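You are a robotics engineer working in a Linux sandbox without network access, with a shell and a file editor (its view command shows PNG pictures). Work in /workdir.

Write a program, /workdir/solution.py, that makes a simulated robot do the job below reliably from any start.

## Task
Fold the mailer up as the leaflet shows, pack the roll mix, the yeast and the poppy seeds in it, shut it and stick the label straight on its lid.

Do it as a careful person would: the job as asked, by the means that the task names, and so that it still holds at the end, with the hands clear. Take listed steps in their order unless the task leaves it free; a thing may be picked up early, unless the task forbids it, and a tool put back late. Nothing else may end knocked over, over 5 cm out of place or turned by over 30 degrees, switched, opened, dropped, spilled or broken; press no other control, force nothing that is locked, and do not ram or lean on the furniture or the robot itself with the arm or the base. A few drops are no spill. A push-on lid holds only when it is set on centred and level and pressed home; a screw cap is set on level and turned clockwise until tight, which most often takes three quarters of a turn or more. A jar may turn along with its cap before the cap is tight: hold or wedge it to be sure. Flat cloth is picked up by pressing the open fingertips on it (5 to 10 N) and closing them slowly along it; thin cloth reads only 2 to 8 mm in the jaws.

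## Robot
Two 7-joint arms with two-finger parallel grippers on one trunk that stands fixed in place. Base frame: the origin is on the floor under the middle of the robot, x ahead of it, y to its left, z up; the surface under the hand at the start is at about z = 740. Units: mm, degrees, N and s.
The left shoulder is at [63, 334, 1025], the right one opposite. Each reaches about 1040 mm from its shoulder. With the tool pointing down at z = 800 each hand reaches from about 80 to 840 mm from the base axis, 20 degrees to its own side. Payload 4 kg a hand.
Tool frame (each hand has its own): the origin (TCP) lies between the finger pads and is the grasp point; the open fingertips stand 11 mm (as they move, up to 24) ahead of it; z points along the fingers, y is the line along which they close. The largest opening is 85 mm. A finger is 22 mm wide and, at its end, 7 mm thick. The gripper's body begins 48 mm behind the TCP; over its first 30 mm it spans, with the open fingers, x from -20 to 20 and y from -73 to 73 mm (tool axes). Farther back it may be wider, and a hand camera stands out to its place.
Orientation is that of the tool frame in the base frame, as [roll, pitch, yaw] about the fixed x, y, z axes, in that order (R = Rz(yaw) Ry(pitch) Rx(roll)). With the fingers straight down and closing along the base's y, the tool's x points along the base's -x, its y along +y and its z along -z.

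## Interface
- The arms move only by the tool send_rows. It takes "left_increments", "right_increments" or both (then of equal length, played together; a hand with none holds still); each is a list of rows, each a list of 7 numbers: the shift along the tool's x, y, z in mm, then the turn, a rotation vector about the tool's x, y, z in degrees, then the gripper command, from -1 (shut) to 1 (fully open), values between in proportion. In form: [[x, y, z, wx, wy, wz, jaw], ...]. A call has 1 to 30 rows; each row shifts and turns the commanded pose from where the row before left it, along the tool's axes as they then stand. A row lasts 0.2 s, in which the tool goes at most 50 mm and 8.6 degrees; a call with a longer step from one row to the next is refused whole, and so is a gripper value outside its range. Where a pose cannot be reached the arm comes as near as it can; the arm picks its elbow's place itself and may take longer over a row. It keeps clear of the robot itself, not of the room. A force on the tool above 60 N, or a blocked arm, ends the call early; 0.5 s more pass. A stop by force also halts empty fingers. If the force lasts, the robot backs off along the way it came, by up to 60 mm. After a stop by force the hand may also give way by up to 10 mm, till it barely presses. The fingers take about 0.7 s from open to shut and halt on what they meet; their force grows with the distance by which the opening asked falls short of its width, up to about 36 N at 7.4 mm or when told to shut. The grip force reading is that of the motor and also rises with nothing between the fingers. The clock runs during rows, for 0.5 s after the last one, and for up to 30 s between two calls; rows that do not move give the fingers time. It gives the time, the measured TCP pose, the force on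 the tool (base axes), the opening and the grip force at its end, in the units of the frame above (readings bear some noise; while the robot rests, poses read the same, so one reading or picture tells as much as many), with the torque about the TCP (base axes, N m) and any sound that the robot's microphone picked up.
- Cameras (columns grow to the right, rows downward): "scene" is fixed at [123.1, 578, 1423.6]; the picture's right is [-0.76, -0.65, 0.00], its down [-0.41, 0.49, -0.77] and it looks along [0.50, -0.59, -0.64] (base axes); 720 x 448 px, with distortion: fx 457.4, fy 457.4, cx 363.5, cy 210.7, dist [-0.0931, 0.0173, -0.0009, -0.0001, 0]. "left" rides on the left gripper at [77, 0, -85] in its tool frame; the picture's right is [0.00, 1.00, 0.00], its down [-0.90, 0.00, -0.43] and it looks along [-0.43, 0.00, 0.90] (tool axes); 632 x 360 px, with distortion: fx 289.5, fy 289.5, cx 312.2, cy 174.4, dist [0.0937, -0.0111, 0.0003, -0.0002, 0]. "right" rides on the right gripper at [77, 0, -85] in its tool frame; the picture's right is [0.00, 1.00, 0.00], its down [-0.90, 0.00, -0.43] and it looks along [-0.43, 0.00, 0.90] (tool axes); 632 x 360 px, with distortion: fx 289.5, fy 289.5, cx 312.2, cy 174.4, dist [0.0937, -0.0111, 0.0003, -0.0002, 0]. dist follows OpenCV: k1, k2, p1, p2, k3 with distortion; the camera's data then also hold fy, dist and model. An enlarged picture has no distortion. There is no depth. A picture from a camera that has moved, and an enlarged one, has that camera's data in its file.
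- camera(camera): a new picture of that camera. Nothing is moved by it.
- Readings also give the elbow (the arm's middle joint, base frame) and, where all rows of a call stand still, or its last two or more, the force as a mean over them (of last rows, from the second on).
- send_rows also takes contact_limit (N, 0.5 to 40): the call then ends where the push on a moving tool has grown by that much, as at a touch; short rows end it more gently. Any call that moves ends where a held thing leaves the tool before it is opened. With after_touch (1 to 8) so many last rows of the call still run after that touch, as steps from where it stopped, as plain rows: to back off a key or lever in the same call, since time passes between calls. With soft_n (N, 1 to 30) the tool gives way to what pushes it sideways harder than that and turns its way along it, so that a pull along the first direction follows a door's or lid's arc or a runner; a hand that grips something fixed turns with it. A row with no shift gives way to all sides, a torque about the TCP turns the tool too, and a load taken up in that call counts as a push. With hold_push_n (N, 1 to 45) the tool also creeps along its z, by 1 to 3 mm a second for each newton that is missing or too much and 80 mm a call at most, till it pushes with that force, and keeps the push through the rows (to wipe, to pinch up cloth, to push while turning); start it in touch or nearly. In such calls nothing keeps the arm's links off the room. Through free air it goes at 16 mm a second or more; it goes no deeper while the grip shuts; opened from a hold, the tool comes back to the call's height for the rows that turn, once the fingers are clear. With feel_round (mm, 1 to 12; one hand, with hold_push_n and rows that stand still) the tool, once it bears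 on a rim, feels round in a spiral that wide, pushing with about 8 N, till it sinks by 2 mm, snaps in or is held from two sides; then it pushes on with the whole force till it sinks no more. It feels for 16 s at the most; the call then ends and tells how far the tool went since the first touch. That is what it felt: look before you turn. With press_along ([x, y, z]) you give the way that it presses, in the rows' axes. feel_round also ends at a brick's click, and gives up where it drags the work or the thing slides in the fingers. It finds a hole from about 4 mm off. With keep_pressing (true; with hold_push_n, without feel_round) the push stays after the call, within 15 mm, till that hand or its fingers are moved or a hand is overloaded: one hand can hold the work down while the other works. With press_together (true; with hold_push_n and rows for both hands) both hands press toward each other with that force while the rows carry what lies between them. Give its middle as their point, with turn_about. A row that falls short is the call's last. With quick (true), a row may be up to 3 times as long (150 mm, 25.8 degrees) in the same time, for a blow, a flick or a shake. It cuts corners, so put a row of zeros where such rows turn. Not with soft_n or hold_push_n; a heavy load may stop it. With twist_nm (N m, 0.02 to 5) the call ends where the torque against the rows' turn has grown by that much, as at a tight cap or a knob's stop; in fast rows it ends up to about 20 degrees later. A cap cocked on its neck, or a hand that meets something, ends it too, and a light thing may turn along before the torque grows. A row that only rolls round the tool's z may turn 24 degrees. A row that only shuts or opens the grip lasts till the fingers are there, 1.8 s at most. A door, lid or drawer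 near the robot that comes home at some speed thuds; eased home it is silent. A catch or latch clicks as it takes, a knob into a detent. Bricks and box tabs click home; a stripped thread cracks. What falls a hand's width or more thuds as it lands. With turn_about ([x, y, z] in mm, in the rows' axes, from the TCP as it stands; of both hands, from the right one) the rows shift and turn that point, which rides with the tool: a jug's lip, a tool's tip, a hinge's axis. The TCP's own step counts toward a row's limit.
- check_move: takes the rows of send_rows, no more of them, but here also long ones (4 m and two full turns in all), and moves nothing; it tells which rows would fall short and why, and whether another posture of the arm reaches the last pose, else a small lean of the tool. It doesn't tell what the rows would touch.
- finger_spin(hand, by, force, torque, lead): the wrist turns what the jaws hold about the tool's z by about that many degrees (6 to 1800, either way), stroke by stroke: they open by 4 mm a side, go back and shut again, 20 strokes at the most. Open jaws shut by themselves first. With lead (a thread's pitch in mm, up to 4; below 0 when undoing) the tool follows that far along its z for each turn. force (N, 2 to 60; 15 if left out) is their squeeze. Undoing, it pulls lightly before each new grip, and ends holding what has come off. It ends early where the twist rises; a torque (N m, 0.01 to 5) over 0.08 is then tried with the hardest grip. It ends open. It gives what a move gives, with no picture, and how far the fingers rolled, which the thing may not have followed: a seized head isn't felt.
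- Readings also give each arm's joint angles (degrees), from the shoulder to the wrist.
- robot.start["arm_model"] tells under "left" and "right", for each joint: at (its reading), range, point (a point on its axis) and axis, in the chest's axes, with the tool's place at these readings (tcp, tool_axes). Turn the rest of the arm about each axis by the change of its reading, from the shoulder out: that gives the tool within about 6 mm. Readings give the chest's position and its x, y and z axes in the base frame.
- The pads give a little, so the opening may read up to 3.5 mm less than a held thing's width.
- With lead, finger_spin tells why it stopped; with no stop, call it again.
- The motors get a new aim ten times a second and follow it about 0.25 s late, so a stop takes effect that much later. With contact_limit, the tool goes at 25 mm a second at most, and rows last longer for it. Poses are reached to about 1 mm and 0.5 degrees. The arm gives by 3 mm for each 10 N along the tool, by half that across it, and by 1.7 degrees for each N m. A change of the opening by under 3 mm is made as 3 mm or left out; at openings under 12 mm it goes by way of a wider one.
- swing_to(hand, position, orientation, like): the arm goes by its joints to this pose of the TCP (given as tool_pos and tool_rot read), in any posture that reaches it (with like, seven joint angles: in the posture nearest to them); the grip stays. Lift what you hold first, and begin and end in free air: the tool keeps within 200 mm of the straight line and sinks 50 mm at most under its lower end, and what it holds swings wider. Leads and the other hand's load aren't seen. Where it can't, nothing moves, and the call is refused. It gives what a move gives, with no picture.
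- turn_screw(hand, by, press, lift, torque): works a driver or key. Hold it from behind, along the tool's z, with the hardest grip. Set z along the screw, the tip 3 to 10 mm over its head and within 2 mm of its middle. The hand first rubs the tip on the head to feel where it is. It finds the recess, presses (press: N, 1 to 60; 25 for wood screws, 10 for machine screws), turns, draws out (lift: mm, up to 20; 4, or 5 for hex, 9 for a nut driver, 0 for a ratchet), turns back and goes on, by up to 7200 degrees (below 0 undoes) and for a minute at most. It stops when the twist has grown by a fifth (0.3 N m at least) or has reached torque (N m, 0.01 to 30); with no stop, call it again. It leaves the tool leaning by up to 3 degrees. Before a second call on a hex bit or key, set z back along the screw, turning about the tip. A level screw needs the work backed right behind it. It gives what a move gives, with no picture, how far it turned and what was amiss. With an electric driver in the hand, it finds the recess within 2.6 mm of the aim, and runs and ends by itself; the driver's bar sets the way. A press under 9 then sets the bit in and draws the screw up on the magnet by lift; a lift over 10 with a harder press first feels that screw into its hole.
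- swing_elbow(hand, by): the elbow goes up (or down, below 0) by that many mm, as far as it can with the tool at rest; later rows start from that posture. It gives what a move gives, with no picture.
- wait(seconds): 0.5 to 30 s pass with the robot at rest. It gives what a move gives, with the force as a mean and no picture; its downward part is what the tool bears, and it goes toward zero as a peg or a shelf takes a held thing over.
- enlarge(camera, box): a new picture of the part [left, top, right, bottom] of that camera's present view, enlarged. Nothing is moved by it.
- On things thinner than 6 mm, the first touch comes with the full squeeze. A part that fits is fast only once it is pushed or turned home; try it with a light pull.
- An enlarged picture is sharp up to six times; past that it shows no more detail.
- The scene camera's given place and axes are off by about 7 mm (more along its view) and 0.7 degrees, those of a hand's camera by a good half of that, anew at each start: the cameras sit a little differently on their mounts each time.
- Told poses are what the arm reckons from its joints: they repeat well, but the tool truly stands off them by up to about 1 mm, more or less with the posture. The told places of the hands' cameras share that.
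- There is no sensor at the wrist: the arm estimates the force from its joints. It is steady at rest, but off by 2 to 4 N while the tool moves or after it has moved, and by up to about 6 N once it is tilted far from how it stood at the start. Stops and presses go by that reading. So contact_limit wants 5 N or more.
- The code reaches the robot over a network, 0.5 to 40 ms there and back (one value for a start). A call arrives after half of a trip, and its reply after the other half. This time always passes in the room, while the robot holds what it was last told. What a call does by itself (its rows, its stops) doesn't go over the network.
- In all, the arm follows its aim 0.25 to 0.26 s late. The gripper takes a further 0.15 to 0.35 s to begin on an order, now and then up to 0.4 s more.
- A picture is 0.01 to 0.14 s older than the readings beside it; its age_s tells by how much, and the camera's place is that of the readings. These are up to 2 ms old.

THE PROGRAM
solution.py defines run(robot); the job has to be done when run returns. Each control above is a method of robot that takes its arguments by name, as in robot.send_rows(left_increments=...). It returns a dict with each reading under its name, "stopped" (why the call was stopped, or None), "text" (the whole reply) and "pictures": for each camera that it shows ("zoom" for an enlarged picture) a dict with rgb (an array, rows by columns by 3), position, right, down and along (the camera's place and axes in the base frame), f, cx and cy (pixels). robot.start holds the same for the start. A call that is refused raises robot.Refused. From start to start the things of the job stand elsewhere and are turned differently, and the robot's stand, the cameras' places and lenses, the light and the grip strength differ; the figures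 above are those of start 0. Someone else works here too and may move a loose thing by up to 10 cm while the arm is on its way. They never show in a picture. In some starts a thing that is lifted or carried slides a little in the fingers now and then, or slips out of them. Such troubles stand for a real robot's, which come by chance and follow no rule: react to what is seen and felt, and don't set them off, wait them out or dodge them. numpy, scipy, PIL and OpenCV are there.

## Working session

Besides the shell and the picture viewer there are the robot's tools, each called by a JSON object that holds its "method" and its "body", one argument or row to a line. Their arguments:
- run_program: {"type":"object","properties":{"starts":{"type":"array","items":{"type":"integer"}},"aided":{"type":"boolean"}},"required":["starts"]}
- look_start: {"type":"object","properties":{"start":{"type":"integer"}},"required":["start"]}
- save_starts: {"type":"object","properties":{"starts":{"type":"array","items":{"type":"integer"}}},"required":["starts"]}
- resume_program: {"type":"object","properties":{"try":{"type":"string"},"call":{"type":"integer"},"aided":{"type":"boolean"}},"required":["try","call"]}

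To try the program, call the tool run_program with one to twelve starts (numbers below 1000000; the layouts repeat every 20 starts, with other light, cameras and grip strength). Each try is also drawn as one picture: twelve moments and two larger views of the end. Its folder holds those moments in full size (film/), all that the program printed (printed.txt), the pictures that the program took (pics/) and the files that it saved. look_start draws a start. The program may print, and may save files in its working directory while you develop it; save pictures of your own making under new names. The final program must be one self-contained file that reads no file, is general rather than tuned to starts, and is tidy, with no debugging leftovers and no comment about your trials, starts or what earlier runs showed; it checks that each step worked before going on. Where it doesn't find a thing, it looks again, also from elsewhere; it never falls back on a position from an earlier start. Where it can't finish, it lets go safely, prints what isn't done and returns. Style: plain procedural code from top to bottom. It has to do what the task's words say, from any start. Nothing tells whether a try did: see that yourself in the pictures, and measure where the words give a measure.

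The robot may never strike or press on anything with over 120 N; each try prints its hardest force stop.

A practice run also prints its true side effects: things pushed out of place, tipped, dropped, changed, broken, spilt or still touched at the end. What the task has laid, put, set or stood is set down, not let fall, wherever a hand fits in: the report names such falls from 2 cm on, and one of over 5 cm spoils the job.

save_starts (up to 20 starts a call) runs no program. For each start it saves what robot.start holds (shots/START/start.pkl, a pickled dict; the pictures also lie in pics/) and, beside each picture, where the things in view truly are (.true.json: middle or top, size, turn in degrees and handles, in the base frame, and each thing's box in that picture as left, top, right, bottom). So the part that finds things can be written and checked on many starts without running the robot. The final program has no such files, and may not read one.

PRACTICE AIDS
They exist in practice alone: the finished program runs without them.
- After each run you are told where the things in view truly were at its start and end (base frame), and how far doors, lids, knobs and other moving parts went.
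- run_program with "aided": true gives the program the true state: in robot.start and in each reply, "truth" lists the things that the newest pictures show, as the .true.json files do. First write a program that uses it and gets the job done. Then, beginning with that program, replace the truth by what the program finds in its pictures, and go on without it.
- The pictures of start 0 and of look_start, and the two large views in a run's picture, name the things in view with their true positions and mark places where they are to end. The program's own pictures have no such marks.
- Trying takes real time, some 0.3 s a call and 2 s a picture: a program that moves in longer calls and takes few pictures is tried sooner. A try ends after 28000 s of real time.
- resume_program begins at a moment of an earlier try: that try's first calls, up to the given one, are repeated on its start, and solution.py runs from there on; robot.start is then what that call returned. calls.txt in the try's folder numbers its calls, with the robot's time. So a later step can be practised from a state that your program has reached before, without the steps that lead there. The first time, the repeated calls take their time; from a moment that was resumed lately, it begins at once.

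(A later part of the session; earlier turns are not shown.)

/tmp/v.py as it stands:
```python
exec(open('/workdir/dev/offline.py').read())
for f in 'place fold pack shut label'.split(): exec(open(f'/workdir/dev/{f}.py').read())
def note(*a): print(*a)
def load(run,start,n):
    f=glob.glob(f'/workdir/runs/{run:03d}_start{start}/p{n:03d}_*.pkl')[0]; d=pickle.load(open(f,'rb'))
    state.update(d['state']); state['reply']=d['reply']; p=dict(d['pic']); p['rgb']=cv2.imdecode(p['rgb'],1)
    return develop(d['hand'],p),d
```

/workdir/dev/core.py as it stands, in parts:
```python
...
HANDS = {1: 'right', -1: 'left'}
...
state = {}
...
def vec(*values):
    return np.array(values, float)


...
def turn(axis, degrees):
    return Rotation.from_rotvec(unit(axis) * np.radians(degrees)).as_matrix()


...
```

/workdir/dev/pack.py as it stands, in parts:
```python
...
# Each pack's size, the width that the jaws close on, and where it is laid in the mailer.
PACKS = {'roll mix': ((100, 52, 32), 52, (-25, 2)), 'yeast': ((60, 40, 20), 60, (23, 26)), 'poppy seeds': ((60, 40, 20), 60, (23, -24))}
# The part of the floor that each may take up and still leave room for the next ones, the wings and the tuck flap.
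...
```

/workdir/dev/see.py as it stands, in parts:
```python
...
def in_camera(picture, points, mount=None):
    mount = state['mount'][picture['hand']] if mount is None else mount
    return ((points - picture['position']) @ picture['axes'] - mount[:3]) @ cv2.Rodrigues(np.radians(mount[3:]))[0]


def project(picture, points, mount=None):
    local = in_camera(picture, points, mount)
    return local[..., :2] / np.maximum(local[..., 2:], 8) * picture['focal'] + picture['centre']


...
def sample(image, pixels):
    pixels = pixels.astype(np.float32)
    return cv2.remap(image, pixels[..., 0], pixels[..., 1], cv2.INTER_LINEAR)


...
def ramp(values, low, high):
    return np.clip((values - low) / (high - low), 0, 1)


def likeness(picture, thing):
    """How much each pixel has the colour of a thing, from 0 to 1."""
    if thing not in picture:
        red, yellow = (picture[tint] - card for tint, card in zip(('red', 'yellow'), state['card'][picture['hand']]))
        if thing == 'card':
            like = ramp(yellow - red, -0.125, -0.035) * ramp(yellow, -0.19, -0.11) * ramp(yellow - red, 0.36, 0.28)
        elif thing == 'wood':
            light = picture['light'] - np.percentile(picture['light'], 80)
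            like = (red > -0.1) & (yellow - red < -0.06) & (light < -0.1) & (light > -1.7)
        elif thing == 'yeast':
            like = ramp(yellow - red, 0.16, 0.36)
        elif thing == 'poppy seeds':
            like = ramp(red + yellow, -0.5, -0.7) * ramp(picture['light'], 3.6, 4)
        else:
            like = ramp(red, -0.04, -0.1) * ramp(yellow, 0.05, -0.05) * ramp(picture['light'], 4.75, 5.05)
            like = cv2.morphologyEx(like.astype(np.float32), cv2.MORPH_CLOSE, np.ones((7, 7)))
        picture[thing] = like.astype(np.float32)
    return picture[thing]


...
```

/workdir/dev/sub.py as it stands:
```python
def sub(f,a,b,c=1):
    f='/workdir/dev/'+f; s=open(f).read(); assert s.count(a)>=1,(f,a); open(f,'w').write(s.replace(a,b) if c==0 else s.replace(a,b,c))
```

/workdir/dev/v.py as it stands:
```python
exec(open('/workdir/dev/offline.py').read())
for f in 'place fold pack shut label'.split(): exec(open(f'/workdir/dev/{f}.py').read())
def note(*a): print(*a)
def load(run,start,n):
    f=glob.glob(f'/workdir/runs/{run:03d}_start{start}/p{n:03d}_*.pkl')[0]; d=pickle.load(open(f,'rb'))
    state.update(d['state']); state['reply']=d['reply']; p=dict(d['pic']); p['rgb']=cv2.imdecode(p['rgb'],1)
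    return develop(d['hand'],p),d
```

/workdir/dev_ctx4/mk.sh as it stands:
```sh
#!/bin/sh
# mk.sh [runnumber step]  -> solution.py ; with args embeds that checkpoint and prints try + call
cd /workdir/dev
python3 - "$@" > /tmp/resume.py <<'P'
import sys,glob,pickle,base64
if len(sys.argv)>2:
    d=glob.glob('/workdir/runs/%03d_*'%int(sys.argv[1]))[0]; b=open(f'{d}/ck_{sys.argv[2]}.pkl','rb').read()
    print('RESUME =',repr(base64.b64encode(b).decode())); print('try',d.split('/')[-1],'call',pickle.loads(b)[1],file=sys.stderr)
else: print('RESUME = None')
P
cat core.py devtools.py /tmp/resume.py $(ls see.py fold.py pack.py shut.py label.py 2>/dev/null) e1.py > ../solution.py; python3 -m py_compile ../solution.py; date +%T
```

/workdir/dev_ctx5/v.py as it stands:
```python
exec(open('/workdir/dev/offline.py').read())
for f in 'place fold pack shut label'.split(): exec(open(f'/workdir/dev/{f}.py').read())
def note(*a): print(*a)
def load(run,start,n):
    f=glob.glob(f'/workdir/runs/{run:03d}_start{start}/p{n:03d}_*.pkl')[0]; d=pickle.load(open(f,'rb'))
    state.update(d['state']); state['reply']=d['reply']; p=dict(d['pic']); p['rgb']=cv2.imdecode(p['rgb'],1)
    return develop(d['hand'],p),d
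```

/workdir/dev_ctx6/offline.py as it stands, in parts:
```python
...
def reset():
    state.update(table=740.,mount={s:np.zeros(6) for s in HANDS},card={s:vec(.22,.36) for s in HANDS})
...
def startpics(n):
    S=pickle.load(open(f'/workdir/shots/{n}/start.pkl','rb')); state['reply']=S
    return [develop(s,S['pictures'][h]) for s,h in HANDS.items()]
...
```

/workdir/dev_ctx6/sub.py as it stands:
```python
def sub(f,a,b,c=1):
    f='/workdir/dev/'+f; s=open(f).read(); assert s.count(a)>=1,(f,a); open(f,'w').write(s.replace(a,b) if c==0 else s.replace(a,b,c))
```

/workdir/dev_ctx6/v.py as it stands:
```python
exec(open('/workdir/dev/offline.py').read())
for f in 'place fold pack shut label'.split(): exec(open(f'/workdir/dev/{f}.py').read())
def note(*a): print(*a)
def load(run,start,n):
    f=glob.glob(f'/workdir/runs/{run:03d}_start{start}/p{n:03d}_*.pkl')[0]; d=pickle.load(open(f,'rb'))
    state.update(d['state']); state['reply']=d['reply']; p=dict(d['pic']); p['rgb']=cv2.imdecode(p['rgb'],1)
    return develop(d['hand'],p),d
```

```bash
cd /workdir; cat dev/offline.py; ls shots/0 shots/0/pics; head -c 600 shots/0/pics/000_left.true.json
```

```text
import pickle,glob,time,sys
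exec(open('/workdir/dev/core.py').read()); exec(open('/workdir/dev/see.py').read()); exec(open('/workdir/dev/layouts.py').read())
np.set_printoptions(suppress=True,precision=1,linewidth=200)
def reset():
    state.update(table=740.,mount={s:np.zeros(6) for s in HANDS},card={s:vec(.22,.36) for s in HANDS})
def fake(poses,jaws):
    r={}
    for s,n in HANDS.items():
        r[n+'_tool_pos']=poses[s][0]; r[n+'_tool_rot']=Rotation.from_matrix(poses[s][1]).as_euler('xyz',degrees=True); r[n+'_gripper_width']=jaws[s]
    state['reply']=r
def survey052(n):
    V=pickle.load(open(f'/workdir/runs/052_start{n}/views.pkl','rb')); out=[]
    for i in range(0,6,2):
        fake({v[1]:v[4] for v in V[i:i+2]},{1:85,-1:85}); out+=[develop(v[1],v[2]) for v in V[i:i+2]]
    return out
def startpics(n):
    S=pickle.load(open(f'/workdir/shots/{n}/start.pkl','rb')); state['reply']=S
    return [develop(s,S['pictures'][h]) for s,h in HANDS.items()]
def overlay(p,solids,thing=None,k=1):
    im=p['rgb'].copy() if thing is None else np.dstack([likeness(p,thing)*255]*3)*.6+p['rgb']*.4
    im=im*(.5+.5*p['seen'][...,None]); im=cv2.resize(np.clip(im,0,255).astype('u1'),None,fx=k,fy=k,interpolation=cv2.INTER_CUBIC)
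    if solids is not None:
        m=draw((project(p,solids)+.5)*k-.5,im.shape[:2]); im[(m>0)&(cv2.erode(m,np.ones((3,3)))==0)]=(0,255,0)
    return im
def show(ims,cols,w=None):
    if w: ims=[cv2.resize(i,(w,int(w*i.shape[0]/i.shape[1])),interpolation=cv2.INTER_AREA) for i in ims]
    while len(ims)%cols: ims.append(ims[0]*0)
    cv2.imwrite('/tmp/a.png',np.vstack([np.hstack(ims[i:i+cols]) for i in range(0,len(ims),cols)])[...,::-1])
shots/0:
pics
start.pkl

shots/0/pics:
000_left.json
000_left.png
000_left.true.json
000_right.json
000_right.png
000_right.true.json
000_scene.json
000_scene.png
000_scene.true.json
{"time_s": 0.0, "things": [{"name": "mailer", "centre": [496.0, 42.0, 741.0], "size": [196.0, 118.0, 3.0], "yaw": -88.0, "tilt": 0, "foot_top_z": [740.0, 743.0], "box": [-43, 37, 128, 154]}, {"name": "roll mix", "centre": [765.0, 245.0, 756.0], "size": [100.0, 52.0, 32.0], "yaw": 35.0, "tilt": 0, "foot_top_z": [740.0, 772.0], "box": [207, 248, 263, 319]}, {"name": "mailer inside", "top": [500.0, 43.0, 743.0], "size": [152.0, 91.0], "yaw": -88.0}, {"name": "yeast", "centre": [458.0, 318.0, 750.0], "size": [60.0, 40.0, 20.0], "yaw": -99.0, "tilt": 0, "foot_top_z": [740.0, 760.0], "box": [230, 49
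```

```bash
cd /workdir; cat > dev/colours.py <<'E'
exec(open('/workdir/dev/v.py').read())
import json,os
SZ={'roll mix':(100,52,16),'yeast':(60,40,10),'poppy seeds':(60,40,10),'label':(95,95,0)}
def patches(p,T):
    out={}
    def take(name,pts):
        if in_camera(p,pts)[...,2].min()<40: return
        px=project(p,pts); ok=sample(p['seen'],px)>.99
        if ok.mean()>.6: out[name]=np.column_stack([sample(p['rgb'],px)[ok],*[sample(p[k],px)[ok] for k in('red','yellow','light')]])
    g=np.dstack(np.meshgrid(np.linspace(-.42,.42,16),np.linspace(-.42,.42,16)))
    for n,(a,b,h) in SZ.items():
        t=T.get(n)
        if t and t['tilt']<3: take(n,np.dstack([g*[a,b]@turn(Z,t['yaw'])[:2,:2].T+t['centre'][:2],np.full((16,16),t['centre'][2]+h)]))
    t=T.get('mailer')
    if t and not any(abs(x.get('now',0))>3 for x in T.values()):
        take('card',np.dstack([g*[190,200]@turn(Z,t['yaw'])[:2,:2].T+t['centre'][:2],np.full((16,16),743.)]))
    return out
D=[]
for d in sorted(glob.glob('/workdir/shots/*')):
    n=int(d.split('/')[-1]); reset()
    for p in startpics(n):
        T={t['name']:t for t in json.load(open(f"{d}/pics/000_{HANDS[p['hand']]}.true.json"))['things']}
        D.append((n,'start',p['hand'],patches(p,T)))
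for d in sorted(glob.glob('/workdir/runs/05[46]_start*')):
    r,s=int(d.split('/')[-1][:3]),int(d.split('start')[-1])
    for f in sorted(glob.glob(d+'/p0*.pkl')):
        n=int(f.split('/')[-1][1:4]); st=f.split('/')[-1][5:7]
        if st in('00','01','08','10','11','12','18','19'):
            p,x=load(r,s,n); D.append((s,n,p['hand'],patches(p,x['truth'])))
pickle.dump(D,open('/tmp/colours.pkl','wb'))
E
python3 dev/colours.py; cat > /tmp/t.py <<'E'
import pickle,numpy as np
np.set_printoptions(suppress=True,precision=2,linewidth=200)
D=pickle.load(open('/tmp/colours.pkl','rb'))
for n in ('card','yeast','roll mix','poppy seeds','label'):
    R=[(d[:3],d[3][n]) for d in D if n in d[3]]
    M=np.array([np.median(x[x[:,5]>=np.median(x[:,5])] if n!='poppy seeds' else x[x[:,5]<=np.median(x[:,5])],0) for _,x in R])
    M=np.column_stack([M,M[:,4]-M[:,3]])
    print(n,len(R)); print(np.percentile(M,[1,5,50,95,99],axis=0))
    if n=='yeast':
        for i in np.argsort(M[:,6])[:14]: print('   ',R[i][0],M[i])
E
python3 /tmp/t.py
```

```text
card 174
[[158.03 126.47  85.59   0.14   0.26   4.86   0.07]
 [170.88 136.68  93.78   0.18   0.29   4.94   0.08]
 [209.27 167.86 118.7    0.21   0.34   5.14   0.13]
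 [248.66 199.17 142.39   0.28   0.4    5.31   0.16]
 [254.46 208.91 152.33   0.31   0.41   5.36   0.17]]
yeast 389
[[178.42 141.27  48.76  -0.     0.29   4.97   0.14]
 [202.65 156.32  57.14   0.     0.33   5.07   0.31]
 [247.52 211.39  98.09   0.15   0.78   5.36   0.65]
 [254.64 254.39 182.24   0.25   1.03   5.55   0.79]
 [254.71 254.53 190.75   0.27   1.08   5.55   0.84]]
    (23, 77, 1) [187.11 145.02  99.67   0.25   0.37   5.     0.12]
    (35, 79, 1) [217.53 166.83 113.19   0.26   0.38   5.13   0.12]
    (23, 76, -1) [177.71 141.25  97.95   0.23   0.36   4.97   0.13]
    (25, 67, -1) [166.42 126.83  83.81   0.27   0.4    4.86   0.14]
    (25, 68, 1) [183.55 146.37 100.73   0.22   0.37   5.01   0.14]
    (29, 75, 1) [191.66 152.02 104.34   0.23   0.37   5.04   0.14]
    (35, 78, -1) [226.22 176.03 117.79   0.25   0.39   5.19   0.15]
    (26, 68, -1) [242.3  186.61 123.53   0.26   0.41   5.24   0.15]
    (29, 74, -1) [222.09 171.58 113.89   0.25   0.4    5.16   0.15]
    (12, 90, -1) [197.18 154.05 102.89   0.24   0.39   5.06   0.15]
    (12, 91, 1) [211.27 163.48 107.87   0.25   0.41   5.11   0.16]
    (26, 69, 1) [222.66 171.54 109.89   0.26   0.44   5.16   0.18]
    (38, 51, -1) [254.67 254.57 199.25   0.     0.25   5.55   0.25]
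    (38, 61, -1) [254.72 254.62 197.65   0.     0.25   5.55   0.25]
roll mix 450
[[180.27 151.16 100.66  -0.01   0.     5.04  -0.01]
 [207.7  180.56 152.7    0.     0.01   5.21   0.  ]
 [246.82 237.22 215.6    0.04   0.09   5.48   0.05]
 [254.73 254.53 253.54   0.12   0.17   5.55   0.12]
 [254.82 254.67 254.28   0.25   0.41   5.55   0.15]]
poppy seeds 398
[[ 69.24  85.59  81.29  -0.29  -0.31   4.48  -0.09]
 [ 75.6   94.6  105.26  -0.25  -0.3    4.6   -0.07]
 [101.49 124.33 158.83  -0.2   -0.23   4.87  -0.04]
 [148.32 161.11 202.02   0.22   0.36   5.11   0.11]
 [213.74 169.66 212.45   0.26   0.41   5.16   0.15]]
label 172
[[190.79 179.1  163.31  -0.02  -0.02   5.2   -0.02]
 [214.41 199.89 183.52  -0.01  -0.     5.3   -0.  ]
 [247.28 245.1  236.54   0.01   0.03   5.51   0.02]
 [254.64 254.58 254.47   0.06   0.09   5.55   0.05]
 [254.7  254.67 254.65   0.1    0.13   5.55   0.07]]
```

```bash
cd /workdir/dev; python3 - <<'E'
from sub import sub
sub('see.py','''            like = ramp(yellow - red, 0.16, 0.36)
''','''            washed_out = (ramp(picture['yellow'] - picture['red'], 0.13, 0.19) * ramp(picture['red'], 0.13, 0.09)
                          * ramp(picture['light'], 5.25, 5.35))
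            like = np.maximum(ramp(yellow - red, 0.16, 0.36), washed_out)
''')
E
cat > /tmp/t.py <<'E'
exec(open('/workdir/dev/v.py').read())
np.set_printoptions(suppress=True,precision=2,linewidth=200)
D=pickle.load(open('/tmp/colours.pkl','rb'))
N=('card','yeast','roll mix','poppy seeds')
tint={}
for d in D:
    if 'card' in d[3]: tint.setdefault((d[0],d[2]),[]).append(np.median(d[3]['card'][:,3:5],0))
for n in N+('label',):
    R=[]
    for d in D:
        if n not in d[3]: continue
        x=d[3][n]; state['card']={1:np.median(tint.get((d[0],d[2]),[vec(.22,.36)]),0)}
        p=dict(hand=1,red=x[:,3:4].copy(),yellow=x[:,4:5].copy(),light=x[:,5:6].copy())
        R.append((d[:3],[likeness(p,k).mean() for k in N],np.median(x[:,:3],0)))
    own=N.index(n) if n!='label' else 2
    R=[r for r in R if n=='card' or r[1][0]<.6]
    A=np.array([r[1] for r in R]); print(n,len(R),'own pct',np.percentile(A[:,own],[0,1,5,50]),'others max',A.max(0))
    for i in np.argsort(A[:,own])[:5]: print('    ',R[i][0],A[i],R[i][2].round())
E
python3 /tmp/t.py
```

```text
card 174 own pct [0.98 0.99 1.   1.  ] others max [1.   0.52 0.09 0.  ]
     (1037, 'start', 1) [0.98 0.   0.   0.  ] [234. 192. 135.]
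     (1024, 'start', 1) [0.98 0.   0.   0.  ] [254. 207. 146.]
     (12, 2, -1) [0.99 0.   0.   0.  ] [176. 142.  99.]
     (24, 3, -1) [1. 0. 0. 0.] [178. 148. 108.]
     (24, 2, -1) [1. 0. 0. 0.] [160. 133.  96.]
yeast 347 own pct [0.57 0.76 0.85 1.  ] others max [0.6  1.   0.03 0.  ]
     (24, 2, -1) [0.47 0.57 0.   0.  ] [212. 174.  91.]
     (14, 3, -1) [0.29 0.71 0.   0.  ] [251. 224. 123.]
     (1037, 'start', 1) [0.2  0.74 0.   0.  ] [221. 195.  97.]
     (12, 64, -1) [0.56 0.76 0.03 0.  ] [249. 219. 126.]
     (21, 2, -1) [0.35 0.76 0.   0.  ] [205. 178.  99.]
roll mix 436 own pct [0.69 0.8  0.91 1.  ] others max [0.43 0.15 1.   0.47]
     (1033, 'start', 1) [0.   0.   0.69 0.  ] [222. 206. 182.]
     (17, 42, -1) [0.43 0.   0.71 0.  ] [205. 183. 154.]
     (17, 49, -1) [0.19 0.   0.78 0.  ] [210. 188. 161.]
     (10, 'start', 1) [0.01 0.   0.79 0.  ] [250. 240. 221.]
     (1007, 'start', 1) [0.04 0.02 0.8  0.06] [249. 239. 202.]
poppy seeds 377 own pct [0.67 0.79 0.88 1.  ] others max [0.07 0.   1.   1.  ]
     (1021, 'start', 1) [0.   0.   0.82 0.67] [125. 138. 167.]
     (10, 'start', 1) [0.   0.   0.66 0.67] [118. 137. 175.]
     (1037, 'start', 1) [0.   0.   0.66 0.68] [123. 140. 169.]
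     (1006, 'start', 1) [0.   0.   0.42 0.76] [108. 120. 147.]
     (24, 2, -1) [0.   0.   0.19 0.8 ] [100. 113. 138.]
label 172 own pct [0.85 0.91 0.99 1.  ] others max [0.   0.   1.   0.66]
     (17, 53, -1) [0.   0.   0.85 0.  ] [165. 155. 140.]
     (24, 5, 1) [0.  0.  0.9 0. ] [179. 172. 162.]
     (24, 74, 1) [0.   0.   0.92 0.  ] [192. 185. 175.]
     (24, 1, 1) [0.   0.   0.95 0.  ] [197. 190. 180.]
     (10, 'start', 1) [0.   0.   0.97 0.05] [243. 243. 240.]
```

```bash
cd /workdir && ls && ls dev && wc -l dev/*.py && cat dev/mk.sh
```

```text
__pycache__
dev
dev_ctx4
dev_ctx5
dev_ctx6
pics
runs
shots
solution.py
start0
colours.py
core.py
devtools.py
dry.py
e1.py
e1_full.py
fold.py
geo.py
grip.py
label.py
layouts.py
lib0.py
main.py
mk.sh
model.py
mont.py
offline.py
pack.py
place.py
see.py
shut.py
sub.py
top.py
undef.py
v.py
    30 dev/colours.py
   315 dev/core.py
    91 dev/devtools.py
    51 dev/dry.py
     6 dev/e1.py
     6 dev/e1_full.py
   296 dev/fold.py
    37 dev/geo.py
    23 dev/grip.py
   169 dev/label.py
     8 dev/layouts.py
   122 dev/lib0.py
    55 dev/main.py
    73 dev/model.py
    12 dev/mont.py
    28 dev/offline.py
   222 dev/pack.py
   120 dev/place.py
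   385 dev/see.py
    92 dev/shut.py
     2 dev/sub.py
    19 dev/top.py
    11 dev/undef.py
     7 dev/v.py
  2180 total
#!/bin/sh
# [STOP=step] mk.sh [runnumber start step]  -> solution.py ; with args embeds that checkpoint and prints try + call
cd /workdir/dev
python3 - "$@" > /tmp/resume.py <<'Q'
import sys,glob,pickle,base64,zlib,os
print('STOP =',repr(os.environ.get('STOP')))
if len(sys.argv)>3:
    d='/workdir/runs/%03d_start%s'%(int(sys.argv[1]),sys.argv[2]); b=open(f'{d}/ck_{int(sys.argv[3]):02d}.pkl','rb').read()
    print('RESUME =',repr(base64.b64encode(zlib.compress(b)).decode())); print('try',d.split('/')[-1],'call',pickle.loads(b)[1],file=sys.stderr)
else: print('RESUME = None')
Q
cat core.py devtools.py /tmp/resume.py see.py place.py fold.py pack.py shut.py label.py main.py > ../solution.py
python3 -m py_compile ../solution.py; python3 /workdir/dev/undef.py ../solution.py; date +%T
```

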